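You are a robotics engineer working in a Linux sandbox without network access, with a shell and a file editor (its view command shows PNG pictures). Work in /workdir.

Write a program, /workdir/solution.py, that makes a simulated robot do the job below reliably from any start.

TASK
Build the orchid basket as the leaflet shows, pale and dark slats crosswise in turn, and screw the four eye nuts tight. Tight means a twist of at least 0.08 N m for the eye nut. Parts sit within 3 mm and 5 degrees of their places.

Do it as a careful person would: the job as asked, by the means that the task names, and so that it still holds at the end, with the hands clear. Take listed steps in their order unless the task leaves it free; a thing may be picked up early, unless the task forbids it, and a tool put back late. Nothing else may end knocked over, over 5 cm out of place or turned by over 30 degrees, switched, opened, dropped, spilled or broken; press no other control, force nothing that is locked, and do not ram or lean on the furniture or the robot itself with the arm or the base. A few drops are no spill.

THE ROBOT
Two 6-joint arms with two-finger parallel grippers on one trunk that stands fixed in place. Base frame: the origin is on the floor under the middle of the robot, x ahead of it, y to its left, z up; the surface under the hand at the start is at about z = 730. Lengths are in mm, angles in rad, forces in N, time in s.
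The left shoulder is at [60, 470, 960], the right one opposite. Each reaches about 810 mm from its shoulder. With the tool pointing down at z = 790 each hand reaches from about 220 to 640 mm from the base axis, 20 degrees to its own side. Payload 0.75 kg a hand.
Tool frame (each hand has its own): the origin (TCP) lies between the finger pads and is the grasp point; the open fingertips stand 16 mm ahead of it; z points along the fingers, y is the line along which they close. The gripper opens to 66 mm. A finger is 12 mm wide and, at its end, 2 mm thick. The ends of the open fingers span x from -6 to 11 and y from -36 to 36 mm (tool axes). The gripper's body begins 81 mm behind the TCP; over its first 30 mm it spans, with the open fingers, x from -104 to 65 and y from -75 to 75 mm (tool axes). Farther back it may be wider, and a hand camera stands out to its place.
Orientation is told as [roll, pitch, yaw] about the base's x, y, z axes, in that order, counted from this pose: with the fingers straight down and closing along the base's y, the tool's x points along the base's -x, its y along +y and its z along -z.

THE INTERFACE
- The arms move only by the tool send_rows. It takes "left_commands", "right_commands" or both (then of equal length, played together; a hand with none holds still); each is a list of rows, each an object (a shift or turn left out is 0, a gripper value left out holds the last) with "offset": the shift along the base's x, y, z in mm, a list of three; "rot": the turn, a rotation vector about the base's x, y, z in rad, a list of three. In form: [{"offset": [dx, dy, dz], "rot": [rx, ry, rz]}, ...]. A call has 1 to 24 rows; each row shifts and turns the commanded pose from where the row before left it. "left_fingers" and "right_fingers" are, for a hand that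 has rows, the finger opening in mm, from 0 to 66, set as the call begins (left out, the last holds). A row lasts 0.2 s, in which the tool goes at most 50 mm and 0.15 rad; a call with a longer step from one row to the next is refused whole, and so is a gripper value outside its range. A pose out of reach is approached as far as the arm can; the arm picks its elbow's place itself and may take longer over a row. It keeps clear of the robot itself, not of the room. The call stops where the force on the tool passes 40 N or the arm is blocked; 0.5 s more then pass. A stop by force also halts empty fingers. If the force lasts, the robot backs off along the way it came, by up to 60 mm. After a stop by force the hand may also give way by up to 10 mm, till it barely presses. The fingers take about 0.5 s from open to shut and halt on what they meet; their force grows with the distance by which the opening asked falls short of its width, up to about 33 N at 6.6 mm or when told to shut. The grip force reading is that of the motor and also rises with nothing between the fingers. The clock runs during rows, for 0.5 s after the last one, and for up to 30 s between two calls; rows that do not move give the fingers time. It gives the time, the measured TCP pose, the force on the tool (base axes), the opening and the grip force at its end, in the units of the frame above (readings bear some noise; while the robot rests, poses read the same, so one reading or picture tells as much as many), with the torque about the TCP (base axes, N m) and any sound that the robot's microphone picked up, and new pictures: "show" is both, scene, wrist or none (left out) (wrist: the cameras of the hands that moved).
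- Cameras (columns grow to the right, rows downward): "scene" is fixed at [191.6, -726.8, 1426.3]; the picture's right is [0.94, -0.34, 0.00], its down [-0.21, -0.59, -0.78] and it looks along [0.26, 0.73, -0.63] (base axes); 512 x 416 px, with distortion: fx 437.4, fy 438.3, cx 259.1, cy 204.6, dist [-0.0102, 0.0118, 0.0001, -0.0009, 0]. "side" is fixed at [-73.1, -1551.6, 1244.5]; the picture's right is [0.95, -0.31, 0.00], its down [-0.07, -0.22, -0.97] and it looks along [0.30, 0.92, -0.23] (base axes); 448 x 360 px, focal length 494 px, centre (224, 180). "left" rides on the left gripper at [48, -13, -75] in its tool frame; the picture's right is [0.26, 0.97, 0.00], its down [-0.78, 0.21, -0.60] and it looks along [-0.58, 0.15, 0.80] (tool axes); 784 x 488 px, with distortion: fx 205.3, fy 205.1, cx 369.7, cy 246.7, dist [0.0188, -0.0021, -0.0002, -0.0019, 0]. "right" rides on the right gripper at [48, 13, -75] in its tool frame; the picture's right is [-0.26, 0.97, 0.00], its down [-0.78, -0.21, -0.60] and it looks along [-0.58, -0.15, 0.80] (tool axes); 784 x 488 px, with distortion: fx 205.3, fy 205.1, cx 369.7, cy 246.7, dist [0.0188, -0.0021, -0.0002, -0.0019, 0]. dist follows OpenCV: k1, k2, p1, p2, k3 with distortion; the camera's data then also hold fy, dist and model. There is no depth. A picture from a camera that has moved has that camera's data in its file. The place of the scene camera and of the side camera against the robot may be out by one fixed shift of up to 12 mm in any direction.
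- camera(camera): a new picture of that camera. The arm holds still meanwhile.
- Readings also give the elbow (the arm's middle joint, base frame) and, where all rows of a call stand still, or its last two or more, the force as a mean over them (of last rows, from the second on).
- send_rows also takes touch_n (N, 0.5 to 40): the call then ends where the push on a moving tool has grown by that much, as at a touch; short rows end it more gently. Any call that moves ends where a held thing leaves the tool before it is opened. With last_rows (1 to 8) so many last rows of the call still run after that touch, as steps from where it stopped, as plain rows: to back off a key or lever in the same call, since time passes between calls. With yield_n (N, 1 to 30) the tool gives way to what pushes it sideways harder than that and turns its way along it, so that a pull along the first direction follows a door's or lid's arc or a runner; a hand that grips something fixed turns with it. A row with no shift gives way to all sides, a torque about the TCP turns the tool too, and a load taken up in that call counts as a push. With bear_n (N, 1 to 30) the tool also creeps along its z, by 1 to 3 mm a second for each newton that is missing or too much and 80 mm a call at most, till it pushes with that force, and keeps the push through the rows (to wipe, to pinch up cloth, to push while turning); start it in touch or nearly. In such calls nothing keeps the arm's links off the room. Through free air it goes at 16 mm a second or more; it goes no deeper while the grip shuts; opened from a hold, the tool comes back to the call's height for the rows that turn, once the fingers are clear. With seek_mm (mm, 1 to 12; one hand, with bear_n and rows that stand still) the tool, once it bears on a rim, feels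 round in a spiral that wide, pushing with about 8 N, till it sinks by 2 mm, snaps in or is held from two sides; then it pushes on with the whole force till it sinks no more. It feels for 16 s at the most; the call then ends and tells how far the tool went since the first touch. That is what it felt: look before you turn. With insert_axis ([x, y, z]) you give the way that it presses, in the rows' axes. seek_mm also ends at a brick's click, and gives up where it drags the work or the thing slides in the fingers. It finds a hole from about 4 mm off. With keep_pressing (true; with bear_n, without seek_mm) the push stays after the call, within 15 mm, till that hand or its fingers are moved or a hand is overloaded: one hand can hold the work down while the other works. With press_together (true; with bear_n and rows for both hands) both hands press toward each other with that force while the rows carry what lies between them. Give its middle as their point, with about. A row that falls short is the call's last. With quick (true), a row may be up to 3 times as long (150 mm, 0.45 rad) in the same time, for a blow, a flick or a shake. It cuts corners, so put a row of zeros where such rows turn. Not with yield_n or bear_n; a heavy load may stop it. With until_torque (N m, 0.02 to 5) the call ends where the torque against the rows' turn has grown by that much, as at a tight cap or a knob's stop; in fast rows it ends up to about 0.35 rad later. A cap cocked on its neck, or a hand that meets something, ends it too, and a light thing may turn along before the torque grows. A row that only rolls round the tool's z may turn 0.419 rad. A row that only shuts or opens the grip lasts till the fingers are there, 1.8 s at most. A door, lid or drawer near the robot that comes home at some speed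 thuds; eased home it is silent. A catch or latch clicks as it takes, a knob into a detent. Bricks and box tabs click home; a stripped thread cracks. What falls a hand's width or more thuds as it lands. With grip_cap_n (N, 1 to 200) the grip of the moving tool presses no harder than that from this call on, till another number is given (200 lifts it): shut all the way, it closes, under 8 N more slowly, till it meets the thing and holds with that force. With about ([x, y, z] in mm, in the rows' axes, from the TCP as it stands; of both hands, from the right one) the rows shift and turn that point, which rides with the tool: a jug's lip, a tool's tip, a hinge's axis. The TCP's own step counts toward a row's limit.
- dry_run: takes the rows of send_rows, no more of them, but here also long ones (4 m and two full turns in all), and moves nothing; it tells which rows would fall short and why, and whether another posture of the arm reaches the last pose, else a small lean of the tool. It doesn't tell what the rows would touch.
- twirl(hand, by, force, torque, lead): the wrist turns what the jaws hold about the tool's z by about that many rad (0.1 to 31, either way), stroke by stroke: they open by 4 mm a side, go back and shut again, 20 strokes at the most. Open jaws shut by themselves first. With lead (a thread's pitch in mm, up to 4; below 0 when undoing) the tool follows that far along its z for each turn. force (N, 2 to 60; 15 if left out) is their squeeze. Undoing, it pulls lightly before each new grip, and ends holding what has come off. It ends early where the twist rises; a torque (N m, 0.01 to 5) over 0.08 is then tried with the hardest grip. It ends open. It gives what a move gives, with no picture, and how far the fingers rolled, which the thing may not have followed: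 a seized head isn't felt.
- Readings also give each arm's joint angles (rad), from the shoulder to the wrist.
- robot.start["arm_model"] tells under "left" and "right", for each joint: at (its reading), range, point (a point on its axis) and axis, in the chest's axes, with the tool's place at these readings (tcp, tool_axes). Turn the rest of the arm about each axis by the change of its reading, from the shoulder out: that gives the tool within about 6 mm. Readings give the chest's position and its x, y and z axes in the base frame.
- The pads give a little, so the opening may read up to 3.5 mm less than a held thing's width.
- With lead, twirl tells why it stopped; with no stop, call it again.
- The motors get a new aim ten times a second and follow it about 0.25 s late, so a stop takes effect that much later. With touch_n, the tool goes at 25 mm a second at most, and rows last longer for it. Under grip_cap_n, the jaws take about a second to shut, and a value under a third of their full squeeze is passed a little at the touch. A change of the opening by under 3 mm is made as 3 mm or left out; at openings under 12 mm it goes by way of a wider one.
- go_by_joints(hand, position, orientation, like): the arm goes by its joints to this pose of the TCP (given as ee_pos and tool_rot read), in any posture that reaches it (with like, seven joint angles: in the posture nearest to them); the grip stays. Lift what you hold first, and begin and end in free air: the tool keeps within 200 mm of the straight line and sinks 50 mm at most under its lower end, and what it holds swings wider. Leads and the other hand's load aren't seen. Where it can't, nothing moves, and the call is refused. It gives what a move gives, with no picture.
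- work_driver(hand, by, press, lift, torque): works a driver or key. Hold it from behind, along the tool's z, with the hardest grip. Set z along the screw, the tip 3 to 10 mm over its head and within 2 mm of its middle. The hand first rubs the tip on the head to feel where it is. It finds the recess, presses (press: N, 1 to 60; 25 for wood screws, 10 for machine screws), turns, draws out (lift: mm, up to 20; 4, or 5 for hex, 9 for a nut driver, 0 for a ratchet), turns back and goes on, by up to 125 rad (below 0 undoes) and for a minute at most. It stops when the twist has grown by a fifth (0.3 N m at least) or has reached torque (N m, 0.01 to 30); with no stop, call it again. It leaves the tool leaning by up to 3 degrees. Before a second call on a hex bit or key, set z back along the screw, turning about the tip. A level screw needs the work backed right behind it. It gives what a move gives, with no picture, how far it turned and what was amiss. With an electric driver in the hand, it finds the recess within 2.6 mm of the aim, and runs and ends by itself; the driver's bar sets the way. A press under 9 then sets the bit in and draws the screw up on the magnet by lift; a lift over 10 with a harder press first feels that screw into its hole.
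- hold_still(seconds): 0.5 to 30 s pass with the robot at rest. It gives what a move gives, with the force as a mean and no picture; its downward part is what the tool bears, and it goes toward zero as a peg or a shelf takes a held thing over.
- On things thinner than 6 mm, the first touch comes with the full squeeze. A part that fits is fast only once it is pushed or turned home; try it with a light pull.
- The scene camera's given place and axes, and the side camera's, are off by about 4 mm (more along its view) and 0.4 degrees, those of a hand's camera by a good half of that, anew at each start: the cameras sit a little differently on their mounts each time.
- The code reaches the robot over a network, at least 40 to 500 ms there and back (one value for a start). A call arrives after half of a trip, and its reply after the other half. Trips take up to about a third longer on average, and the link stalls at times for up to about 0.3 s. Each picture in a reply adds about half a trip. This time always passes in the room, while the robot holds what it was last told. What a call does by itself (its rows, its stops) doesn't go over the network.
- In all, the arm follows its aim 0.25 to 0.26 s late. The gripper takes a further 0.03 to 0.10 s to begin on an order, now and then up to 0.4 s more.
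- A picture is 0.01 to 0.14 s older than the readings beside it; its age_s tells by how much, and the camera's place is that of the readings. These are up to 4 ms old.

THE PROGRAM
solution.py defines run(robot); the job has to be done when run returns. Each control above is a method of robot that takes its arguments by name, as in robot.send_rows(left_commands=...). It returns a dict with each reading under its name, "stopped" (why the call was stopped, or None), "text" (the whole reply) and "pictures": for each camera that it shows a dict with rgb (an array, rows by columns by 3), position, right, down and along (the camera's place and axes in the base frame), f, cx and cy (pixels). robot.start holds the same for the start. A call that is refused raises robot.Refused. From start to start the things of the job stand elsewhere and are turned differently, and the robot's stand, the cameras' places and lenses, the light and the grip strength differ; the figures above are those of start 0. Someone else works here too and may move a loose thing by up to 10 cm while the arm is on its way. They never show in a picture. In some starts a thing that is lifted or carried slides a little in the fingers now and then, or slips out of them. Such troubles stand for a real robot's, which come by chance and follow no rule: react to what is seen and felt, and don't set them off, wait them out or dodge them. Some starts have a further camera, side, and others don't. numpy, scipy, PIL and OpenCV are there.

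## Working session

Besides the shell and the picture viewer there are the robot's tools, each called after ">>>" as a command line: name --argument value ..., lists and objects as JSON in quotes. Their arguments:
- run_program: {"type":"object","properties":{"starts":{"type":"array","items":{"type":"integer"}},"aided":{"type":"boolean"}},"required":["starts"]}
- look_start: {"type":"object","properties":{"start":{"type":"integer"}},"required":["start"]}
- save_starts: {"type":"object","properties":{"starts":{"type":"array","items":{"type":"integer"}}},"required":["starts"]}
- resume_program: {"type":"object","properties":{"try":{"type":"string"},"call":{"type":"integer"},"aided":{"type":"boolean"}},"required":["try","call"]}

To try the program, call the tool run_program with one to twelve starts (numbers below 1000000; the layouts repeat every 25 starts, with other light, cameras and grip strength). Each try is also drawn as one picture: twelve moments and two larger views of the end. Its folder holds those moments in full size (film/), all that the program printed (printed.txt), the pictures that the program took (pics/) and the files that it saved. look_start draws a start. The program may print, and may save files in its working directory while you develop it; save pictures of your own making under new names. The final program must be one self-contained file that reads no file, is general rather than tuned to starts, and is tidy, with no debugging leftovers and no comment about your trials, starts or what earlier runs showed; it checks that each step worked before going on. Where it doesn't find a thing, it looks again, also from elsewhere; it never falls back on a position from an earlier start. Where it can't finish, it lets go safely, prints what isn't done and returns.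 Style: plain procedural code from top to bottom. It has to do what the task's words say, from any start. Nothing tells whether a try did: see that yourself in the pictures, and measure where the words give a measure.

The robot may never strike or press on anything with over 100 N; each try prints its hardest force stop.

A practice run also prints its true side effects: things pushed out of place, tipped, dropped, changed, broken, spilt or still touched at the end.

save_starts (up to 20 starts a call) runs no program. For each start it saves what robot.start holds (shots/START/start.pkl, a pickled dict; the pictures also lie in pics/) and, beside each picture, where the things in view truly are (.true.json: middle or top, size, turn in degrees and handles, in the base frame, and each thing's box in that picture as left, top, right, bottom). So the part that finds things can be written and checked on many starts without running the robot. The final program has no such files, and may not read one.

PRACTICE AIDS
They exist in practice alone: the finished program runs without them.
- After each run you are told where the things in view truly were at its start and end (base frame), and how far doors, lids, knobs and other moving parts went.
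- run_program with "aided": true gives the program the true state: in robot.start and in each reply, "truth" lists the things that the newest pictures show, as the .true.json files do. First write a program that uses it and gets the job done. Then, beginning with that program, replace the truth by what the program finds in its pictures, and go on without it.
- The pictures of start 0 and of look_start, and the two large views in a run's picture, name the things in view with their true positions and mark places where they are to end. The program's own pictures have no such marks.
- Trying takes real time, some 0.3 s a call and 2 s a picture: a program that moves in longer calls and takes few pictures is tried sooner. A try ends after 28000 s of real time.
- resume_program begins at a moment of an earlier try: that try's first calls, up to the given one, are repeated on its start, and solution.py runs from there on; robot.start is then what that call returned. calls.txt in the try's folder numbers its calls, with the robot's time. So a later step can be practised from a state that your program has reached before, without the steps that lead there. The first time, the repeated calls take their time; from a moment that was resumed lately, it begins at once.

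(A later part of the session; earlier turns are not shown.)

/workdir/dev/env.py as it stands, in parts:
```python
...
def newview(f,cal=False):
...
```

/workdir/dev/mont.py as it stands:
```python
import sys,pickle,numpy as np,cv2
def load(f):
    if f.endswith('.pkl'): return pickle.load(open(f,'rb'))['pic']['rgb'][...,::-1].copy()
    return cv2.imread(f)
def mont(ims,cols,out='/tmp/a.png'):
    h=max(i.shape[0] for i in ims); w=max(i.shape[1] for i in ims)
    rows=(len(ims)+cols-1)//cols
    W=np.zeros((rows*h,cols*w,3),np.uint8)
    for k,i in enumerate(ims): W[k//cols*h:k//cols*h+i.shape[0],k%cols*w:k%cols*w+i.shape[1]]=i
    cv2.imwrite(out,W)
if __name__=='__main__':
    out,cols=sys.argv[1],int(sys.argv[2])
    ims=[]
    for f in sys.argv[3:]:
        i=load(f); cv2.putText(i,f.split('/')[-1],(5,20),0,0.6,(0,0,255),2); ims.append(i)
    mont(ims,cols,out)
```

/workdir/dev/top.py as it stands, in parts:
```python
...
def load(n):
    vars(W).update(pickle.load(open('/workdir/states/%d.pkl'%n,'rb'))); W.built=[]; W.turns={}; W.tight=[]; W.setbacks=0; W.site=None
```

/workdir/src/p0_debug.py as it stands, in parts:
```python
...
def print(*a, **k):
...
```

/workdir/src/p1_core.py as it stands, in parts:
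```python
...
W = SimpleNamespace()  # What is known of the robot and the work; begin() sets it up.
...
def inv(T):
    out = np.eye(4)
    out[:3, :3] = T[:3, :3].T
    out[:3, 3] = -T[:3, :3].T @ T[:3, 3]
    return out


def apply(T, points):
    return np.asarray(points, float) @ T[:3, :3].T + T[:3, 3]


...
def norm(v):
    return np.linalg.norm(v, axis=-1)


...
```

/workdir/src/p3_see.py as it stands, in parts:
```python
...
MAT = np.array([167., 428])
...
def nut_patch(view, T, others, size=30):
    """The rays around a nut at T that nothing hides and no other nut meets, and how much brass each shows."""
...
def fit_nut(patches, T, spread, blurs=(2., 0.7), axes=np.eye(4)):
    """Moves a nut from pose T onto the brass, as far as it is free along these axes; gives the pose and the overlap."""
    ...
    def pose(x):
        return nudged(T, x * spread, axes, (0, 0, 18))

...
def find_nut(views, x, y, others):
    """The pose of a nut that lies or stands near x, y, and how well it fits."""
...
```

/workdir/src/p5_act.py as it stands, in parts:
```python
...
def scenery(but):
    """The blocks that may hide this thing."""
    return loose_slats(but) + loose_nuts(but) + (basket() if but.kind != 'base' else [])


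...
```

```bash
cd /workdir; sed -n 1782,1900p runs/036_start91/log.txt | grep -v "^\[v3[67]" | cut -c1-220; cat dev/crop.py
```

```text
sight base [364.2  212.22 736.93] [ 0.15  0.14 -0.14  1.65 -1.29  0.55] 0.9
 step 47.0 (array([ 1.2, -2.2, 12.9]), array([0.05, 0.14, 0.25]), 5.3, 22.8) yaw -0.004
sight base [364.23 212.37 737.16] [-0.16  0.    0.24 -3.16  0.35  0.28] 0.9
 step 47.14 (array([-0.9,  0.5, 10.4]), array([0.01, 0.05, 0.31]), 5.6, 23.1) yaw -0.004
  go left [278.85 156.58 923.02] [-0.97  0.16  1.82  0.01  1.13  0.62] [-0.35  0.5   2.95]
sight base [363.91 212.49 737.44] [-0.05 -0.34  0.27 -0.66  0.63  1.87] 0.77
nut on 2 [-0.41  1.18 -4.67] [-0.01  0.    1.  ] 1.67 0.86 turned 47.1
plan work nut [306.75 -94.03] [389.59 -71.89]
== pick left nut [306.75 -94.03 748.26] lean 0.3 [ 0.05 12.84 17.85]
  go left [286.59 -97.15 806.45] [-1.27  0.96  0.9   0.26  1.06 -0.91] [ 0.37 -1.37  4.26]
sight nut [304.32 -94.04 749.3 ] [-0.36  1.59  2.09 -4.19 20.01 -9.02] 0.91
  settle [-0.36 -0.62  2.57] [ 0.21 -3.79 -1.74 -4.51  3.36  2.96]
  settle [ 0.04 -0.3   1.17] [-0.33 -0.77 -2.44  0.39  3.03 -2.48]
sight nut [303.18 -94.17 749.31] [-0.07  0.28  1.11  1.34 -9.27  2.15] 0.89
closed [0.25 0.58 0.87] [ 1.63 -2.08 -0.18  2.33 -9.13  0.75] (array([ 0.3, -3.9,  4.2]), array([0.18, 0.11, 0.1 ]), 0.0, 16.1)
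TROUBLE the fingers have missed a part 1358 
  go left [280.96 -99.07 797.44] [-1.29  0.97  0.91  0.27  1.04 -0.94] [-0.77  0.85 -0.15]
  go left [270. 440. 980.] [-0.15 -0.46  2.27  0.01  1.3  -0.14] [3.45 0.04 2.24]
  go right [ 300. -110.  990.] [0.94 0.29 1.41 0.07 1.48 1.  ] [-0.76 -0.26 -1.1 ]
  go right [400. -60. 960.] [ 0.87  0.53  1.13 -0.01  1.31 -0.06] [ 1.67 -0.3   0.99]
  go right [ 480. -170.  960.] [ 0.66  0.37  1.41 -0.13  1.06  0.36] [0.55 0.89 2.86]
  go right [ 400. -260.  970.] [ 0.5   0.14  1.69  0.08  1.26 -1.26] [ 0.17 -0.88  3.39]
  go right [ 420. -330.  920.] [0.21 0.17 1.84 0.31 1.15 1.35] [ 0.93 -1.74  0.66]
  go right [ 490. -400.  930.] [ 0.2   0.17  1.8  -0.13  0.93  0.42] [ 0.68 -1.65  0.15]
  go right [ 330. -420.  960.] [ 0.18 -0.23  2.14 -0.01  1.21  0.14] [ 0.   -0.79  4.1 ]
  go right [ 270. -440.  980.] [ 0.13 -0.46  2.27 -0.01  1.32  0.1 ] [ 0.28 -0.92  4.38]
  go left [300. 110. 990.] [-0.95  0.29  1.4  -0.07  1.46 -1.03] [-0.47  1.79 -2.1 ]
  go left [400.  60. 960.] [-0.89  0.53  1.13  0.01  1.3   0.02] [ 1.14  1.28 -1.19]
  go left [480. 170. 960.] [-0.67  0.38  1.4   0.13  1.05 -0.4 ] [0.45 1.28 0.45]
  go left [400. 260. 970.] [-0.52  0.14  1.69 -0.08  1.25  1.22] [-0.01  1.29  0.67]
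  go left [420. 330. 920.] [-0.23  0.19  1.83 -0.31  1.13 -1.38] [ 1.22  1.82 -4.24]
  go left [490. 400. 930.] [-0.21  0.19  1.79  0.13  0.91 -0.46] [ 1.43  1.47 -4.54]
  go left [330. 420. 960.] [-0.19 -0.22  2.14  0.01  1.19 -0.18] [-0.04  0.81  0.21]
  go left [270. 440. 980.] [-0.15 -0.46  2.27  0.01  1.3  -0.14] [0.53 0.3  0.32]
basket [363.23 211.66 737.96] [-0.  0.  1.] 0.8202846975088968
rod 0 0.0
nut [ 297.63 -105.01  748.6 ] [-0.82 -0.52 -0.26] 0.74 0.4745713
plan work nut [ 297.63 -105.01] [389.59 -71.89]
== pick right nut [ 297.63 -105.01  748.6 ] lean 0 [ 0.03 10.14 15.2 ]
  go right [ 283.01 -114.25  804.5 ] [ 1.01  0.45  1.82 -0.01  0.85  0.41] [0.7  0.52 1.69]
sight nut [ 296.33 -103.24  749.  ] [ -2.19   0.43   0.05 -21.47  71.91 -22.78] 0.83
  settle [0.93 1.1  1.36] [-0.26 -1.07 -4.05 -0.79  1.92 -2.75]
  settle [ 0.25 -0.25 -0.28] [-1.87 -0.49  2.27  2.75 -3.72  4.17]
[v380 call 1390 t=2589 cpu=268]
sight nut [ 295.65 -103.51  748.87] [-0.19  0.05  0.72 -1.32 14.04 -3.9 ] 0.8
closed [-0.58  0.74  0.  ] [ 0.92 -0.91  1.86 -2.82  2.35  6.96] (array([-1.2, -2.7,  3.8]), array([ 0.17, -0.1 , -0.02]), 4.0, 23.2)
TROUBLE the fingers have missed a part 1393 
  go right [ 281.53 -115.76  792.61] [1.   0.48 1.82 0.01 0.85 0.31] [0.21 1.02 1.37]
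  go right [ 270. -440.  980.] [ 0.13 -0.46  2.27 -0.01  1.32  0.1 ] [ 1.67 -0.04  2.25]
  go right [ 285. -150. 1005.] [0.9  0.13 1.58 0.08 1.44 1.26] [-0.06 -0.15 -0.68]
[v381 call 1399 t=2607 cpu=269]
  go right [ 385. -100.  975.] [ 0.86  0.37  1.34 -0.05  1.27  0.24] [ 0.82 -0.92 -0.26]
[v382 call 1400 t=2612 cpu=269]
  go right [ 465. -210.  975.] [ 0.64  0.27  1.51 -0.21  1.11  0.66] [ 0.32 -0.61  1.78]
[v383 call 1401 t=2614 cpu=269]
  go right [ 385. -300.  985.] [ 0.43  0.01  1.8   0.07  1.26 -1.02] [-0.68 -0.21  3.43]
[v384 call 1403 t=2621 cpu=269]
  go right [ 405. -370.  935.] [0.11 0.04 1.97 0.31 1.1  1.55] [ 0.11 -0.42  1.71]
[v385 call 1405 t=2629 cpu=269]
  go right [ 475. -440.  945.] [ 0.14  0.11  1.83 -0.19  0.99  0.68] [ 0.3   0.68 -0.32]
[v386 call 1406 t=2634 cpu=269]
  go right [ 315. -460.  975.] [ 0.03 -0.31  2.16 -0.01  1.27  0.3 ] [-0.5   0.17  2.64]
[v387 call 1407 t=2637 cpu=269]
  go right [ 270. -440.  980.] [ 0.13 -0.46  2.27 -0.01  1.32  0.1 ] [-0.3  -0.11  3.28]
  go left [ 285.  150. 1005.] [-0.92  0.13  1.58 -0.08  1.42 -1.3 ] [ 0.75 -0.15 -2.97]
[v388 call 1409 t=2644 cpu=269]
  go left [385. 100. 975.] [-0.88  0.38  1.33  0.06  1.26 -0.27] [ 0.61 -0.36 -2.07]
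[v389 call 1410 t=2648 cpu=269]
  go left [465. 210. 975.] [-0.65  0.28  1.51  0.21  1.09 -0.71] [ 0.61 -1.26  1.49]
[v390 call 1411 t=2652 cpu=269]
  go left [385. 300. 985.] [-0.45  0.01  1.8  -0.07  1.24  0.99] [-0.48 -0.3   1.06]
[v391 call 1413 t=2658 cpu=269]
  go left [405. 370. 935.] [-0.13  0.05  1.96 -0.32  1.08 -1.57] [ 0.39 -0.61 -3.06]
[v392 call 1415 t=2666 cpu=269]
  go left [475. 440. 945.] [-0.15  0.12  1.82  0.19  0.97 -0.72] [-0.82 -0.86 -5.33]
[v393 call 1416 t=2671 cpu=270]
  go left [315. 460. 975.] [-0.04 -0.3   2.16  0.01  1.25 -0.33] [-0.54 -1.1  -0.81]
[v394 call 1417 t=2674 cpu=270]
  go left [270. 440. 980.] [-0.15 -0.46  2.27  0.01  1.3  -0.14] [-1.07 -1.15 -1.11]
basket [363.38 211.82 738.16] [-0.  0.  1.] 0.7155797101449275
rod 0 0.0
nut [ 293.61 -100.54  748.29] [-0.92 -0.31 -0.25] 0.7 0.46561646
plan work nut [ 293.61 -100.54] [389.59 -71.89]
== pick left nut [ 293.61 -100.54  748.29] lean 0.3 [ 0.3  11.85 13.48]
  go left [ 278.58 -106.    806.45] [-1.22  0.9   1.    0.    0.9   0.04] [-0.91 -2.97 -1.92]
[v395 call 1420 t=2703 cpu=290]
sight nut [ 293.43 -100.94  749.19] [  0.32   0.95   0.06  -7.68 -89.58  21.58] 0.82
  settle [ 1.04 -1.82  3.53] [ 0.19 -0.95 -9.71  1.42  5.51 -2.78]
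  settle [-0.11  0.86 -0.62] [ 0.92 -2.9   8.4  -2.51 -6.26  9.66]
[v396 call 1425 t=2707 cpu=290]
sight nut [293.41 -99.83 749.13] [ -1.09  -0.12  -0.22   2.89 -58.3   12.01] 0.78
  settle [0.09 0.1  0.71] [ -1.54  -5.62   9.77   6.3  -10.29  -1.83]
[v397 call 1428 t=2709 cpu=291]
sight nut [293.44 -99.02 749.14] [-0.79 -0.03 -0.17  1.22  3.1  -1.98] 0.77
closed [-0.33  0.22  0.68] [-0.29 -1.54 -0.37 -1.   -2.75  3.29] (array([-1.4,  3.1,  5.7]), array([-0.05, -0.13,  0.04]), 11.9, 23.6)
TROUBLE the fingers have missed a part 1431 
  go left [ 276.51 -102.49  798.01] [-1.2   0.91  1.03 -0.06  0.89  0.24] [0.39 0.66 1.04]
  go left [270. 440. 980.] [-0.15 -0.46  2.27  0.01  1.3  -0.14] [ 2.14 -1.09  3.01]
  go right [ 285. -150. 1005.] [0.9  0.13 1.58 0.08 1.44 1.26] [-0.9   0.96 -1.8 ]
# python3 dev/crop.py RUN x0,y0,x1,y1 zoom cols [mask|brass] n n n
exec(open('/workdir/dev/env.py').read())
run=sys.argv[1]; x0,y0,x1,y1=map(int,sys.argv[2].split(',')); k=int(sys.argv[3]); cols=int(sys.argv[4]); ims=[]
for a in sys.argv[5:]:
    if not a[0].isdigit(): continue
    r,n=(run,a) if ':' not in a else (run[:-2]+a.split(':')[0],a.split(':')[1])
    v=newview('/workdir/runs/%s/v%03d.pkl'%(r,int(n)),True); im=bgr(v)
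    if 'mask' in sys.argv: im[...,2]=np.where(v.free<0.5,160,im[...,2])
    if 'brass' in sys.argv: im=np.hstack([im[y0:y1,x0:x1],np.dstack([(share_of(v,'nut')*255).astype(np.uint8)[y0:y1,x0:x1]]*3)])
    else: im=im[y0:y1,x0:x1]
    im=cv2.resize(im,None,fx=k,fy=k,interpolation=cv2.INTER_CUBIC)
    cv2.putText(im,a,(5,20),0,0.6,(0,0,255),2); ims.append(im)
cv2.imwrite('/tmp/a.png',np.vstack([np.hstack((ims+[ims[0]*0]*8)[i:i+cols]) for i in range(0,len(ims),cols)]))
```

```bash
cd /workdir; python3 dev/crop.py 036_start91 220,150,520,400 2 3 363 364 380 397 $(grep -A3 -B3 "closed" runs/036_start91/log.txt | grep -o "^\[v[0-9]*" | tail -3 | tr -d '[v' | tr '\n' ' '); python3 - <<'E'
import pickle,numpy as np
d=pickle.load(open('/workdir/runs/036_start91/v363.pkl','rb'));print(d['state']['mat'])
E
sed -n 2040,2110p runs/036_start91/log.txt | grep -v "^\[v\|  go" | cut -c1-200; tail -80 runs/036_start91/log.txt | grep -v "^\[v\|  go" | cut -c1-200
```

```text
[[ 9.99968000e-01 -7.99991467e-03  0.00000000e+00  4.48969611e+02]
 [ 7.99991467e-03  9.99968000e-01  0.00000000e+00  1.30595898e+02]
 [ 0.00000000e+00  0.00000000e+00  1.00000000e+00  7.39000000e+02]
 [ 0.00000000e+00  0.00000000e+00  0.00000000e+00  1.00000000e+00]]
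closed [ 1.    1.17 -0.19] [-0.54 -1.22  1.7   3.56 -2.07 -5.25] (array([-2.3, -1.4,  2.4]), array([ 0.18, -0.1 ,  0.01]), 0.0, 13.3)
TROUBLE the fingers have missed a part 1532 
own [1049, 1217]
cal 2266 0.4470406273190458
own [1304, 1417]
cal 2721 0.23649897229846512
own [1738, 896]
cal 2634 0.23489176843453238
own [6378, 3146]
cal 9524 0.22041632621262955
basket [363.83 211.22 737.86] [-0.  0.  1.] 0.808235294117647
rod 0 0.0
nut [ 272.65 -107.76  746.72] [-0.93 -0.28 -0.24] 0.65 0.44276264
plan work nut [ 272.65 -107.76] [391.29 -71.44]
== pick right nut [ 272.65 -107.76  746.72] lean 0 [ 0.01 11.68 15.07]
sight nut [ 267.84 -110.09  748.93] [ 0.86  3.39  4.61 -0.46 24.36 -8.92] 0.79
REPLAN
plan work nut [ 267.84 -110.09] [391.29 -71.44]
== pick right nut [ 267.84 -110.09  748.93] lean 0 [ 0.87  9.56 15.73]
sight nut [ 267.6  -109.17  748.95] [-0.95  0.01 -0.07  0.47 -9.23  1.16] 0.8
  settle [0.68 0.65 0.55] [-2.63 -1.49  0.33  5.46 -3.9  -6.89]
sight nut [ 266.65 -109.24  748.8 ] [-0.22  0.07  0.95 -1.47  1.1  -1.1 ] 0.75
closed [ 1.98 -0.01  0.54] [-1.06 -0.68  1.17 -1.55  1.57  3.59] (array([-1.4, -4.3,  2.9]), array([ 0.26, -0.14,  0.03]), 0.0, 14.0)
TROUBLE the fingers have missed a part 1568 
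plan work nut [ 273.48 -112.  ] [391.29 -71.44]
== pick right nut [ 273.48 -112.    747.09] lean 0 [ 1.68 11.45 15.67]
sight nut [ 269.43 -111.55  749.  ] [-1.14  2.78  3.35  2.79 13.25 -6.22] 0.79
REPLAN
plan work nut [ 269.43 -111.55] [391.29 -71.44]
== pick right nut [ 269.43 -111.55  749.  ] lean 0.3 [-0.12 12.15 18.21]
sight nut [ 277.99 -115.45  749.14] [ 5.42 -1.68 -7.5   9.47  1.91  8.46] 0.74
  settle [1.55 1.11 1.33] [-2.13 -2.69 -1.48  2.36 -2.9  -4.5 ]
  settle [ 0.07  0.12 -0.48] [ 1.49  1.06 -0.53 -3.28 -1.37  1.24]
sight nut [ 280.83 -116.62  749.11] [  1.67  -0.68  -2.48   2.85 -15.58   5.16] 0.68
  settle [-0.48  0.35 -0.11] [ 2.03 -0.39  0.85 -0.89 -1.91 -0.92]
sight nut [ 281.1  -116.76  749.09] [ 0.19 -0.08 -0.23 -0.42 -2.2   0.66] 0.68
closed [ 0.01 -0.55 -0.84] [-0.29  0.07  1.46 -0.26 -0.05  1.87] (array([-1.6,  0. ,  8.2]), array([ 0.19, -0.22, -0.05]), 13.5, 23.0)
TROUBLE the fingers have missed a part 1730 
basket [364.04 211.09 737.87] [-0.  0.  1.] 0.7825857519788918
rod 0 0.0
nut [ 273.11 -117.99  747.07] [-0.97  0.   -0.24] 0.67 0.43352613
plan work nut [ 273.11 -117.99] [391.29 -71.44]
== pick right nut [ 273.11 -117.99  747.07] lean 0 [ 1.63 11.51 15.62]
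sight nut [ 269.09 -116.8   748.97] [-1.19  2.8   3.45 -0.75 12.36 -2.69] 0.77
REPLAN
plan work nut [ 269.09 -116.8 ] [391.29 -71.44]
== pick right nut [ 269.09 -116.8   748.97] lean 0.3 [-0.12 12.17 18.22]
sight nut [ 276.7  -122.39  749.13] [  5.67  -1.62  -7.38  11.62 -20.83  14.09] 0.74
  settle [1.02 1.13 0.97] [-1.37 -2.65  0.41  4.31 -5.06 -4.05]
  settle [ 0.3   0.22 -0.1 ] [-0.24  1.55 -2.42 -0.6   1.71 -1.11]
sight nut [ 279.46 -124.3   749.09] [ 1.87 -0.74 -2.69  3.12 11.19 -2.06] 0.69
  settle [ 0.51 -0.15 -0.33] [-1.46  1.13 -0.52  0.67 -0.4  -6.89]
sight nut [ 280.1  -124.81  749.13] [  0.5   -0.13  -0.62  -1.05 -19.68   5.36] 0.67
closed [-0.2  -0.87  0.37] [-0.38  0.11  0.4  -1.05 -4.7   2.82] (array([1.2, 3. , 9.8]), array([-0.2 ,  0.14,  0.03]), 12.2, 22.9)
TROUBLE the fingers have missed a part 1770 
Not done: 16 of 16 slats in place, 3 of 4 eye nuts tight. Last trouble: the fingers have missed a part.
```

View /tmp/a.png

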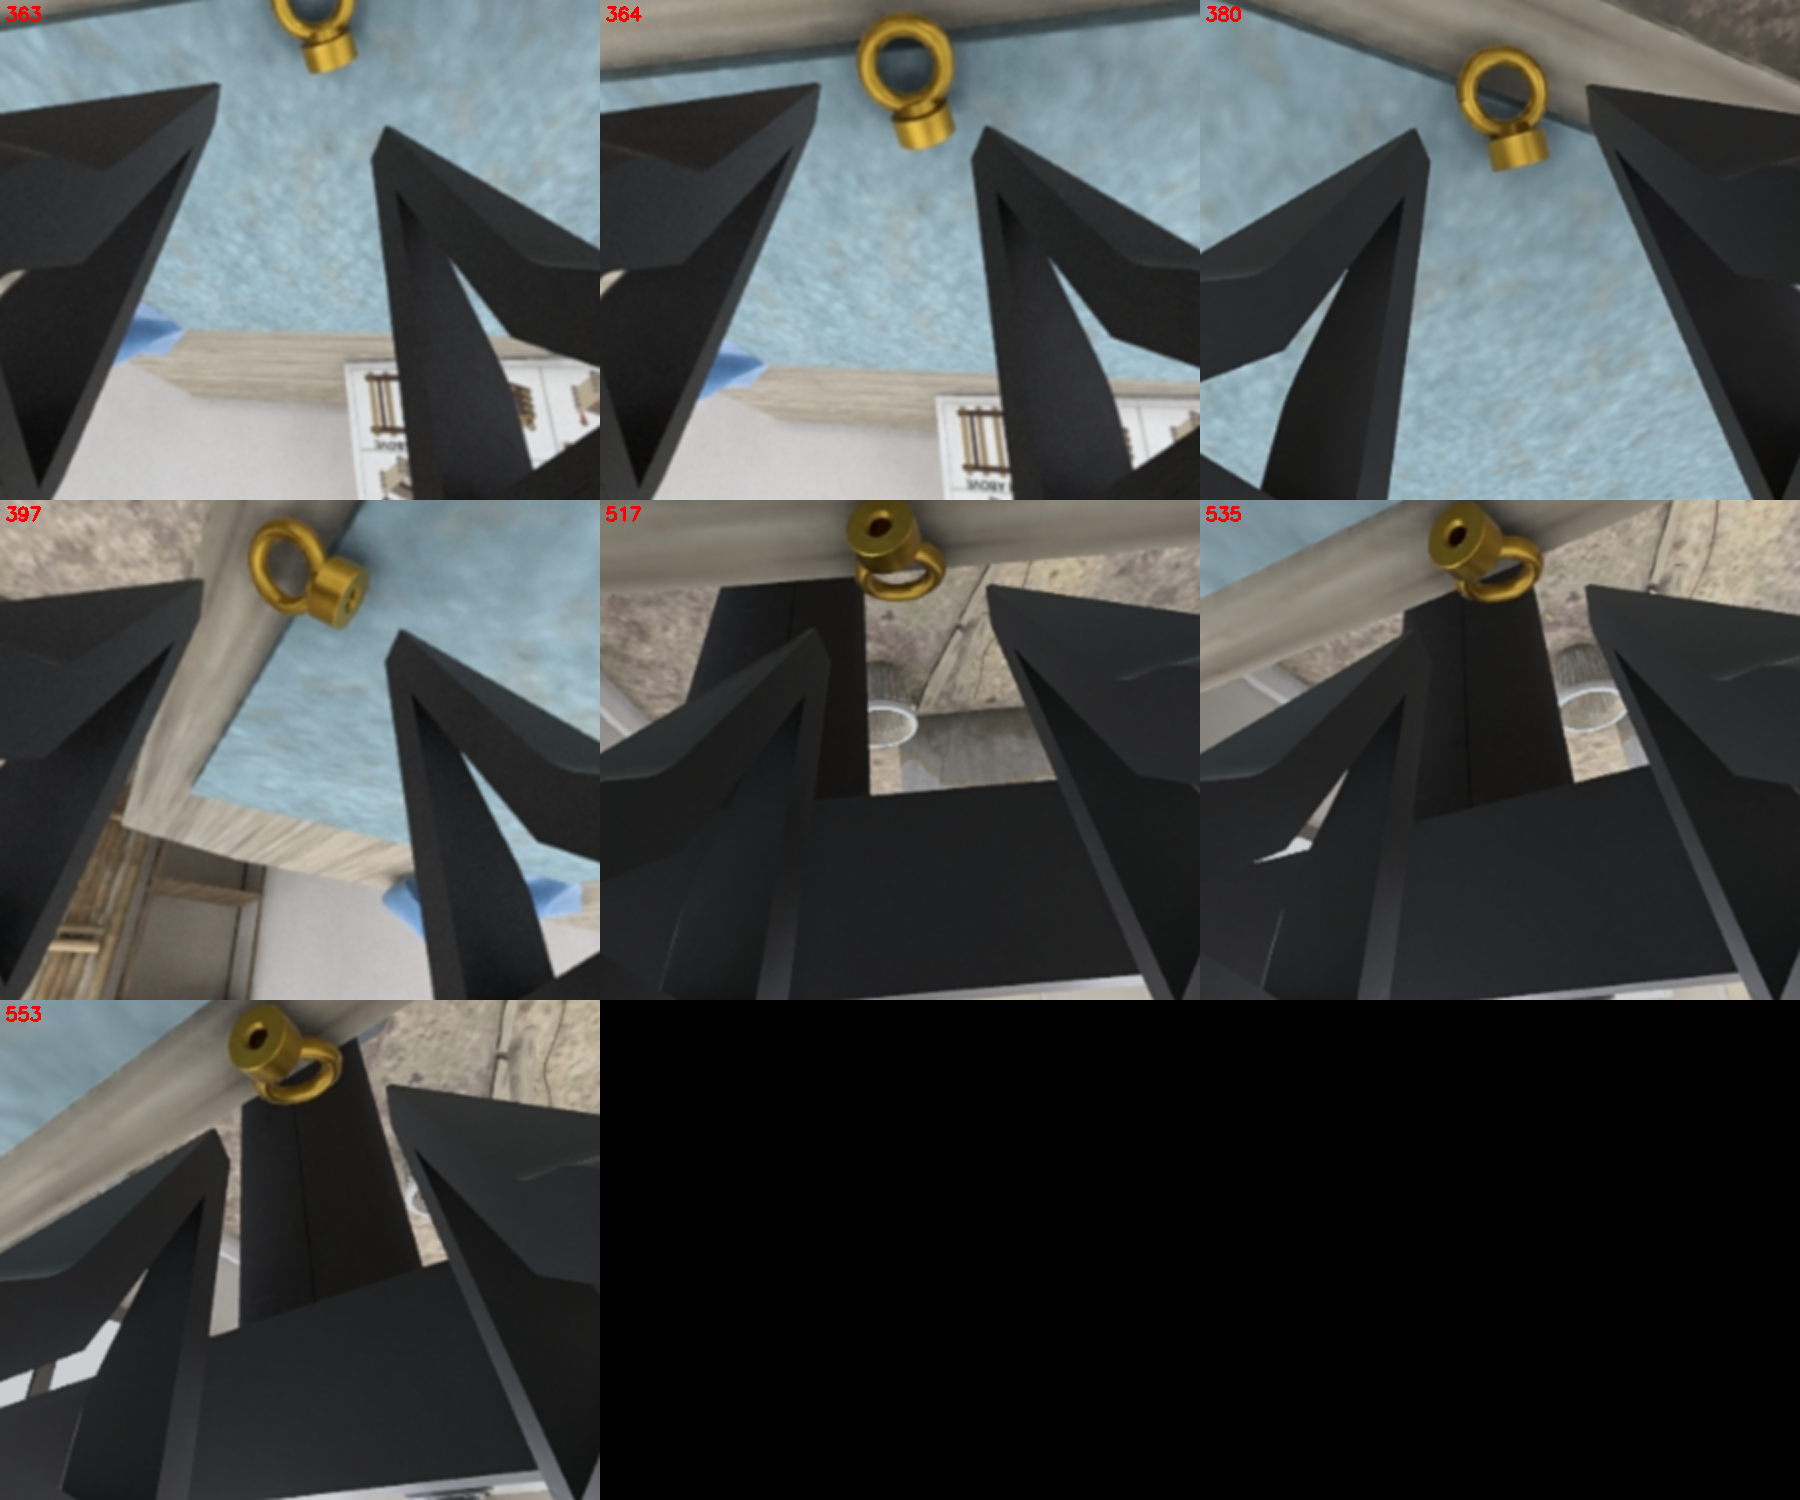

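```bash
cd /workdir; cat > /tmp/st.py <<'E'
import glob,re,numpy as np
rows=[]
for f in sorted(glob.glob('runs/03[016]_*/log.txt')+glob.glob('runs/029_*/log.txt')):
    L=open(f).read().split('\n')
    for i,l in enumerate(L):
        m=re.match(r'== pick (\w+) nut \[(.*?)\] lean (\S+) \[(.*)\]',l)
        if not m: continue
        p=np.array(m[2].split(),float); g=np.array(m[4].split(),float)
        if p[2]<744: continue
        res=None; sights=[]; held=None
        for k in L[i+1:i+40]:
            if k.startswith('== pick') or k.startswith('REPLAN'): break
            if k.startswith('sight nut') and res is None: sights.append(np.array(re.findall(r'\[(.*?)\]',k)[0].split(),float))
            if k.startswith('closed'): res=np.array(re.findall(r'\[(.*?)\]',k)[0].split(),float); w=float(k.split(',')[-2]); fz=float(re.findall(r'array\(\[(.*?)\]',k)[0].split(',')[2])
            if k.startswith('held') and held is None: held=np.array(re.findall(r'\[(.*?)\]',k)[0].split(),float)
            if k.startswith('TROUBLE'): break
        if res is None: continue
        r=np.hypot(p[0]-60,p[1]-(470 if m[1]=='left' else -470))
        rows.append((r,f[5:16],m[1],p[:2].round(),float(m[3]),res[2],fz,w,None if held is None else held[:3].round(1)))
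rows.sort(key=lambda r:r[0])
print(len(rows))
for lo in range(200,760,50):
    R=[r for r in rows if lo<=r[0]<lo+50 and not (r[1]=='036_start91' and r[3][0]<300)]
    if R:
        H=np.array([r[8] for r in R if r[8] is not None])
        print(lo,len(R),'miss',sum(r[7]<22 for r in R),'held up mean %.1f max %.1f'%(np.mean([r[5] for r in R]),np.max([r[5] for r in R])),'fz %.1f %.1f'%(np.mean([r[6] for r in R]),np.max([r[6] for r in R])),'held',H.mean(0).round(1),H.std(0).round(1),H[:,2].max())
for r in rows:
    if r[7]<22 or (r[8] is not None and r[8][2]>2.5): print(r)
E
python3 /tmp/st.py
```

```text
335
200 9 miss 0 held up mean -0.7 max 3.0 fz 8.8 15.4 held [ 0.4 -1.6 -0.4] [2.2 1.2 1.3] 2.7
250 21 miss 0 held up mean -0.1 max 5.1 fz 11.9 26.9 held [-1.3 -2.1 -0.2] [1.9 1.  1.1] 3.3
300 38 miss 0 held up mean 0.0 max 3.0 fz 12.3 27.8 held [-0.5 -1.1 -0.3] [1.5 1.6 0.8] 1.7
350 48 miss 0 held up mean 1.0 max 5.2 fz 12.1 21.1 held [ 0.2 -1.9 -0.3] [1.7 1.2 0.9] 3.2
400 48 miss 0 held up mean -0.1 max 3.8 fz 8.3 14.0 held [ 0.4 -1.2 -0.3] [1.3 1.3 0.6] 1.1
450 17 miss 0 held up mean -1.0 max 0.7 fz 6.7 9.1 held [-0.2 -1.  -0.5] [1.6 0.8 0.6] 0.7
500 16 miss 0 held up mean 0.1 max 2.9 fz 8.0 12.6 held [-0.1 -1.3 -0.2] [1.4 1.  0.8] 2.0
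550 33 miss 0 held up mean 0.4 max 2.6 fz 7.1 10.4 held [-0.2 -1.3 -0.4] [1.7 0.9 0.5] 1.7
600 18 miss 1 held up mean 1.5 max 3.4 fz 7.5 10.2 held [ 0.3 -1.6 -0.3] [3.3 1.1 0.8] 1.3
650 28 miss 0 held up mean 1.9 max 3.6 fz 7.6 10.3 held [-0.9 -0.5 -0.1] [2.3 1.8 0.9] 2.5
700 48 miss 0 held up mean 1.8 max 3.8 fz 7.5 9.6 held [-1.   0.3 -0.1] [0.9 0.5 0.6] 1.2
(np.float64(243.96974443565742), '030_start64', 'left', array([303., 444.]), -0.68, np.float64(-2.97), 5.9, 25.6, array([ 4.9, -3.5,  2.7]))
(np.float64(264.92185904526644), '036_start89', 'left', array([325., 464.]), -0.68, np.float64(-1.99), 6.6, 27.3, array([-3.9, -4.4,  3.3]))
(np.float64(369.8082551809789), '036_start76', 'left', array([351., 242.]), -0.68, np.float64(-2.19), 9.6, 26.9, array([-4.7, -3.3,  3.2]))
(np.float64(410.4495926420198), '036_start91', 'right', array([ 269., -117.]), 0.3, np.float64(0.37), 9.8, 12.2, None)
(np.float64(412.2866562235552), '036_start91', 'right', array([ 268., -114.]), 0.3, np.float64(-1.77), 8.7, 13.5, None)
(np.float64(413.53312382444045), '036_start91', 'right', array([ 267., -112.]), -0.3, np.float64(1.47), 3.4, 0.0, None)
(np.float64(415.1473562483567), '036_start91', 'right', array([ 269., -112.]), 0.3, np.float64(-0.84), 8.2, 13.5, None)
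(np.float64(415.6112049740718), '036_start91', 'right', array([ 268., -110.]), 0.0, np.float64(0.54), 2.9, 0.0, None)
(np.float64(416.9746092989356), '036_start91', 'right', array([ 268., -109.]), 0.3, np.float64(-0.31), 7.1, 13.2, None)
(np.float64(417.987901858415), '036_start91', 'right', array([ 269., -108.]), 0.0, np.float64(-0.19), 2.4, 0.0, None)
(np.float64(425.8691875447201), '036_start91', 'right', array([ 283., -107.]), 0.0, np.float64(0.7), 3.6, 0.0, None)
(np.float64(435.5292378245116), '036_start91', 'right', array([ 298., -105.]), 0.0, np.float64(0.0), 3.8, 4.0, None)
(np.float64(615.642269016675), '036_start91', 'left', array([307., -94.]), 0.3, np.float64(0.87), 4.2, 0.0, None)
(np.float64(616.5140093298772), '036_start91', 'left', array([ 294., -101.]), 0.3, np.float64(0.68), 5.7, 11.9, None)
(np.float64(619.4341567107839), '036_start91', 'left', array([ 284., -107.]), 0.3, np.float64(-0.57), 5.2, 8.9, None)
```

```bash
cd /workdir; cat > /tmp/nf.py <<'E'
exec(open('/workdir/dev/env.py').read())
import re
W.quiet=1
FREE=np.array([10,10,5,0.2,0.2,1.])
runs=sys.argv[1:]
for run in runs:
    L=open('/workdir/runs/%s/log.txt'%run).read().split('\n')
    out=[]
    for i,l in enumerate(L):
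        if l.startswith('closed') and L[i-1].startswith('sight nut') and L[i-2].startswith('[v'):
            n=int(re.match(r'\[v(\d+)',L[i-2])[1]); p=np.array(re.findall(r'\[(.*?)\]',L[i-1])[0].split(),float)
            if p[2]<744: continue
            v=newview('/workdir/runs/%s/v%03d.pkl'%(run,n),True)
            t=min((t for t in W.things if t.kind=='nut'),key=lambda t:norm(t.pose[:3,3]-p))
            T,met=find_nut([v],*apply(t.pose,[0,0,18])[:2],scenery(t))
            U,m2=fit_nut([nut_patch(v,T,scenery(t))],T,FREE)
            inl=(MAT-np.abs(apply(inv(W.mat)@T,[[0,0,0],[0,0,31]]))[:,:2]).min()
            _bi.print(run,n,v.hand,p[:2].round(),'inland %3.0f'%inl,'met %.2f %.2f'%(met,m2),'ring dz %.1f collar dz %.1f'%((apply(U,[0,0,21])-apply(T,[0,0,21]))[2],(apply(U,[0,0,4])-apply(T,[0,0,4]))[2]),'tilt',U[2,[0,2]],'heldup',re.findall(r'\[(.*?)\]',l)[0].split()[2])
E
(python3 /tmp/nf.py 036_start91 036_start92 036_start93 036_start95 > /tmp/o1 &  python3 /tmp/nf.py 036_start76 036_start88 036_start89 036_start90 036_start96 036_start97 > /tmp/o2; wait); cat /tmp/o1 /tmp/o2
```

```text
036_start91 224 left [355. 359.] inland  75 met 0.86 0.90 ring dz 3.5 collar dz 2.2 tilt [-0.08 -0.16] heldup -1.3
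036_start91 271 left [377. 407.] inland  97 met 0.87 0.90 ring dz 3.9 collar dz 3.1 tilt [-0.19 -0.19] heldup -2.92
036_start91 318 left [332. -34.] inland  23 met 0.88 0.90 ring dz 1.9 collar dz 2.0 tilt [ 0.08 -0.24] heldup 0.67
036_start91 322 left [388.  12.] inland  79 met 0.88 0.90 ring dz 2.1 collar dz 0.7 tilt [-0.   -0.16] heldup -1.48
036_start91 364 left [303. -94.] inland -10 met 0.89 0.90 ring dz -0.2 collar dz 1.4 tilt [-0.01 -0.33] heldup 0.87
036_start91 380 right [ 296. -104.] inland -12 met 0.80 0.90 ring dz -6.0 collar dz -4.3 tilt [-0.11 -0.33] heldup 0.
036_start91 397 left [293. -99.] inland -20 met 0.77 0.89 ring dz -5.5 collar dz -1.2 tilt [ 0.18 -0.49] heldup 0.68
036_start91 413 right [ 281. -105.] inland -32 met 0.80 0.90 ring dz -5.9 collar dz -3.0 tilt [-0.08 -0.4 ] heldup 0.7
036_start91 429 left [ 283. -105.] inland -30 met 0.73 0.89 ring dz -6.6 collar dz -3.6 tilt [-0.03 -0.42] heldup -0.57
036_start91 446 right [ 268. -107.] inland -45 met 0.75 0.90 ring dz -8.3 collar dz -7.9 tilt [-0.05 -0.26] heldup -0.19
036_start91 463 right [ 267. -109.] inland -48 met 0.75 0.90 ring dz -7.8 collar dz -7.1 tilt [-0.05 -0.28] heldup 0.54
036_start91 481 right [ 270. -109.] inland -44 met 0.73 0.91 ring dz -9.5 collar dz -7.3 tilt [ 0.06 -0.37] heldup 1.47
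036_start91 499 right [ 281. -109.] inland -34 met 0.68 0.84 ring dz -8.6 collar dz -7.8 tilt [ 0.15 -0.3 ] heldup -0.31
036_start91 517 right [ 281. -112.] inland -34 met 0.68 0.84 ring dz -8.8 collar dz -7.8 tilt [ 0.13 -0.31] heldup -1.77
036_start91 535 right [ 281. -117.] inland -34 met 0.68 0.86 ring dz -8.5 collar dz -7.6 tilt [ 0.11 -0.3 ] heldup -0.84
036_start91 553 right [ 280. -125.] inland -35 met 0.67 0.86 ring dz -9.2 collar dz -8.1 tilt [ 0.07 -0.32] heldup 0.37
036_start92 32 right [314. 182.] inland  60 met 0.84 0.91 ring dz 5.2 collar dz 5.6 tilt [ 0.07 -0.26] heldup 2.96
036_start92 36 right [253. 165.] inland  10 met 0.86 0.90 ring dz 4.1 collar dz 3.6 tilt [ 0.06 -0.2 ] heldup 3.03
036_start92 167 left [ 342. -174.] inland  83 met 0.86 0.89 ring dz 1.7 collar dz 1.9 tilt [ 0.08 -0.25] heldup 2.37
036_start92 207 right [ 252. -180.] inland   1 met 0.82 0.90 ring dz 5.0 collar dz 3.9 tilt [-0.02 -0.17] heldup 2.2
036_start92 211 left [ 344. -176.] inland  86 met 0.86 0.89 ring dz 2.1 collar dz 2.0 tilt [ 0.09 -0.24] heldup 2.18
036_start92 255 right [ 326. -209.] inland  89 met 0.83 0.90 ring dz 5.5 collar dz 5.5 tilt [ 0.1  -0.22] heldup 2.8
036_start92 259 left [ 342. -187.] inland  85 met 0.86 0.89 ring dz 1.8 collar dz 2.0 tilt [ 0.09 -0.25] heldup 2.01
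036_start92 304 left [ 330. -187.] inland  93 met 0.86 0.90 ring dz 1.7 collar dz 1.7 tilt [-0.08 -0.24] heldup 1.31
036_start93 32 left [295. 329.] inland  58 met 0.86 0.91 ring dz 4.3 collar dz 4.1 tilt [-0.13 -0.22] heldup -0.39
036_start93 36 left [305. 240.] inland  58 met 0.86 0.90 ring dz 3.9 collar dz 4.1 tilt [ 0.08 -0.24] heldup -0.61
036_start93 173 left [332. 426.] inland  55 met 0.85 0.90 ring dz 5.8 collar dz 4.9 tilt [-0.18 -0.18] heldup -0.78
036_start93 220 left [282. -17.] inland  45 met 0.89 0.91 ring dz 1.7 collar dz 1.6 tilt [-0.1  -0.23] heldup -0.24
036_start93 224 left [337.  49.] inland  79 met 0.88 0.89 ring dz -0.6 collar dz -0.3 tilt [-0.08 -0.25] heldup -1.48
036_start93 287 left [244. -65.] inland   9 met 0.90 0.91 ring dz 2.1 collar dz 2.4 tilt [ 0.04 -0.25] heldup -1.43
036_start93 291 left [316. -65.] inland  81 met 0.86 0.90 ring dz 3.9 collar dz 2.9 tilt [-0.08 -0.17] heldup -0.39
036_start93 368 right [ 270. -208.] inland  29 met 0.87 0.90 ring dz 3.0 collar dz 2.8 tilt [ 0.09 -0.22] heldup -0.38
036_start93 373 left [ 338. -186.] inland  83 met 0.88 0.90 ring dz -0.8 collar dz -0.5 tilt [ 0.08 -0.25] heldup 0.59
036_start95 29 left [495. 232.] inland 121 met 0.86 0.89 ring dz 3.3 collar dz 3.0 tilt [-0.11 -0.21] heldup 0.73
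036_start95 33 left [399. 302.] inland 108 met 0.85 0.90 ring dz 3.8 collar dz 3.4 tilt [ 0.08 -0.21] heldup 1.79
036_start95 157 left [592. 242.] inland  24 met 0.87 0.89 ring dz 1.5 collar dz 1.0 tilt [ 0.08 -0.2 ] heldup -0.75
036_start95 161 left [543. 204.] inland  71 met 0.88 0.90 ring dz 2.8 collar dz 1.5 tilt [-0.14 -0.16] heldup 0.01
036_start95 207 left [539. 323.] inland  73 met 0.88 0.90 ring dz 1.8 collar dz 0.3 tilt [-0.04 -0.15] heldup -1.7
036_start95 257 left [ 293. -114.] inland   8 met 0.82 0.89 ring dz 4.7 collar dz 3.1 tilt [-0.01 -0.14] heldup 3.06
036_start95 261 left [ 382. -135.] inland  91 met 0.82 0.90 ring dz 5.7 collar dz 4.4 tilt [-0.09 -0.15] heldup 2.96
036_start95 300 right [ 332. -302.] inland  46 met 0.85 0.90 ring dz 4.7 collar dz 4.7 tilt [ 0.11 -0.23] heldup 0.48
036_start95 304 left [ 391. -172.] inland  85 met 0.87 0.89 ring dz 0.9 collar dz 1.1 tilt [ 0.1  -0.25] heldup 3.83
036_start76 32 left [446. 425.] inland  73 met 0.88 0.90 ring dz 3.9 collar dz 4.0 tilt [ 0.15 -0.24] heldup 0.24
036_start76 152 left [351. 243.] inland  16 met 0.87 0.91 ring dz 4.2 collar dz 3.2 tilt [-0.13 -0.17] heldup -2.19
036_start76 192 left [452. 262.] inland  99 met 0.84 0.90 ring dz 4.3 collar dz 3.0 tilt [-0.03 -0.15] heldup 0.54
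036_start76 240 right [ 346. -166.] inland  11 met 0.82 0.90 ring dz 6.0 collar dz 6.1 tilt [-0.07 -0.24] heldup 2.06
036_start76 244 left [ 427. -125.] inland  92 met 0.86 0.90 ring dz 1.5 collar dz 1.5 tilt [-0.08 -0.24] heldup 1.79
036_start76 287 right [ 369. -215.] inland  34 met 0.83 0.90 ring dz 5.8 collar dz 5.9 tilt [ 0.11 -0.23] heldup 1.64
036_start76 291 left [ 441. -151.] inland  85 met 0.87 0.90 ring dz 1.2 collar dz 1.4 tilt [-0.08 -0.25] heldup 2.3
036_start88 50 left [377. 277.] inland  79 met 0.85 0.90 ring dz 4.7 collar dz 4.5 tilt [ 0.11 -0.22] heldup 1.55
036_start88 174 left [323. 354.] inland  32 met 0.85 0.90 ring dz 4.7 collar dz 2.8 tilt [-0.07 -0.12] heldup -0.13
036_start88 217 left [395. 422.] inland   6 met 0.85 0.89 ring dz 4.4 collar dz 4.4 tilt [-0.09 -0.23] heldup 0.71
036_start88 221 left [384. 378.] inland  56 met 0.86 0.90 ring dz 4.7 collar dz 3.7 tilt [-0.17 -0.17] heldup -1.52
036_start88 266 right [ 334. -139.] inland  43 met 0.86 0.90 ring dz 4.3 collar dz 4.1 tilt [ 0.1  -0.22] heldup -0.17
036_start88 270 left [ 396. -149.] inland  84 met 0.87 0.90 ring dz 1.0 collar dz 1.2 tilt [ 0.08 -0.25] heldup 2.23
036_start88 313 right [ 325. -302.] inland  33 met 0.86 0.90 ring dz 3.3 collar dz 3.1 tilt [ 0.1  -0.22] heldup -0.22
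036_start88 317 left [ 397. -174.] inland  85 met 0.87 0.90 ring dz 1.2 collar dz 1.4 tilt [ 0.09 -0.25] heldup 2.41
036_start89 32 left [296. 373.] inland  63 met 0.86 0.90 ring dz 4.0 collar dz 4.0 tilt [-0.11 -0.23] heldup -0.74
036_start89 36 left [294. 225.] inland  31 met 0.87 0.90 ring dz 3.4 collar dz 2.5 tilt [ 0.13 -0.18] heldup -0.19
036_start89 184 left [325. 465.] inland  42 met 0.88 0.90 ring dz 2.5 collar dz 1.3 tilt [-0.12 -0.16] heldup -1.99
036_start89 235 left [306. 444.] inland  63 met 0.88 0.90 ring dz 2.0 collar dz 0.9 tilt [ 0.02 -0.16] heldup -0.08
036_start89 239 left [300. 452.] inland  55 met 0.87 0.90 ring dz 2.5 collar dz 1.2 tilt [-0.03 -0.16] heldup -1.97
036_start89 284 left [327. -61.] inland  94 met 0.87 0.90 ring dz 3.1 collar dz 2.0 tilt [ 0.03 -0.17] heldup 0.33
036_start89 288 left [311. -70.] inland  78 met 0.86 0.89 ring dz 3.8 collar dz 2.8 tilt [-0.05 -0.18] heldup 0.48
036_start89 324 left [241. -70.] inland   8 met 0.89 0.90 ring dz 2.1 collar dz 1.6 tilt [-0.07 -0.2 ] heldup 0.62
036_start89 328 left [313. -87.] inland  80 met 0.87 0.90 ring dz 3.8 collar dz 2.7 tilt [-0.16 -0.17] heldup 1.21
036_start90 32 left [452. 477.] inland  30 met 0.85 0.91 ring dz 3.5 collar dz 3.5 tilt [ 0.06 -0.23] heldup 1.05
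036_start90 217 left [364.  70.] inland   8 met 0.84 0.90 ring dz 4.3 collar dz 2.8 tilt [-0.02 -0.14] heldup 0.31
036_start90 283 left [370. 249.] inland  29 met 0.85 0.90 ring dz 4.0 collar dz 2.6 tilt [-0.07 -0.15] heldup -1.36
036_start90 336 right [587. -43.] inland  58 met 0.84 0.88 ring dz 2.4 collar dz 2.3 tilt [-0.12 -0.22] heldup 0.84
036_start90 340 left [492. -54.] inland 151 met 0.86 0.89 ring dz 1.4 collar dz 1.4 tilt [-0.08 -0.24] heldup 2.33
036_start90 356 left [435.  53.] inland  75 met 0.84 0.89 ring dz 4.7 collar dz 5.2 tilt [ 0.04 -0.27] heldup 1.87
036_start90 360 left [436.  33.] inland  93 met 0.85 0.90 ring dz 5.1 collar dz 4.1 tilt [-0.14 -0.17] heldup 2.
036_start90 380 left [418.  62.] inland  58 met 0.84 0.90 ring dz 4.5 collar dz 5.2 tilt [ 0.05 -0.28] heldup 2.03
036_start90 384 left [435.  46.] inland  94 met 0.84 0.90 ring dz 4.6 collar dz 3.2 tilt [-0.04 -0.15] heldup 1.93
036_start96 32 left [426. 354.] inland  87 met 0.83 0.90 ring dz 5.1 collar dz 5.1 tilt [ 0.07 -0.22] heldup 0.28
036_start96 148 left [410. 215.] inland  70 met 0.84 0.90 ring dz 4.9 collar dz 3.7 tilt [-0.06 -0.17] heldup -1.73
036_start96 194 left [672. 156.] inland   2 met 0.86 0.89 ring dz 1.1 collar dz 1.4 tilt [-0.1  -0.26] heldup 2.08
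036_start96 198 left [593. 189.] inland  82 met 0.85 0.90 ring dz 5.2 collar dz 4.4 tilt [-0.15 -0.19] heldup 0.67
036_start96 243 right [ 422. -315.] inland  54 met 0.81 0.90 ring dz 6.2 collar dz 6.3 tilt [-0.08 -0.23] heldup 2.53
036_start96 247 left [ 446. -145.] inland  84 met 0.87 0.89 ring dz 0.8 collar dz 0.9 tilt [-0.08 -0.25] heldup 2.05
036_start96 292 right [ 424. -362.] inland   3 met 0.82 0.90 ring dz 6.1 collar dz 6.1 tilt [ 0.11 -0.23] heldup 2.27
036_start96 296 left [ 448. -147.] inland  86 met 0.87 0.89 ring dz 1.1 collar dz 1.3 tilt [ 0.1  -0.25] heldup 2.
036_start97 32 left [460. 410.] inland  77 met 0.85 0.90 ring dz 4.0 collar dz 4.2 tilt [ 0.07 -0.24] heldup -0.05
036_start97 36 left [398. 364.] inland  62 met 0.86 0.90 ring dz 3.6 collar dz 3.4 tilt [-0.11 -0.22] heldup -0.13
036_start97 168 left [452. 255.] inland  97 met 0.86 0.90 ring dz 4.2 collar dz 3.3 tilt [-0.14 -0.18] heldup -0.14
036_start97 214 left [370. 274.] inland  34 met 0.87 0.90 ring dz 3.3 collar dz 1.9 tilt [-0.1  -0.15] heldup -2.84
036_start97 264 right [ 366. -273.] inland  28 met 0.88 0.90 ring dz 1.5 collar dz 1.2 tilt [ 0.1  -0.22] heldup 0.17
036_start97 268 left [ 442. -149.] inland  85 met 0.88 0.90 ring dz -0.1 collar dz 0.2 tilt [ 0.08 -0.26] heldup 1.58
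036_start97 317 right [ 451. -319.] inland   8 met 0.88 0.91 ring dz 2.3 collar dz 2.2 tilt [-0.08 -0.22] heldup -2.43
036_start97 333 right [ 448. -265.] inland  82 met 0.87 0.90 ring dz 3.1 collar dz 3.1 tilt [-0.11 -0.23] heldup -0.31
036_start97 337 left [ 442. -159.] inland  91 met 0.88 0.89 ring dz -0.3 collar dz -0.0 tilt [-0.09 -0.25] heldup 1.51
```

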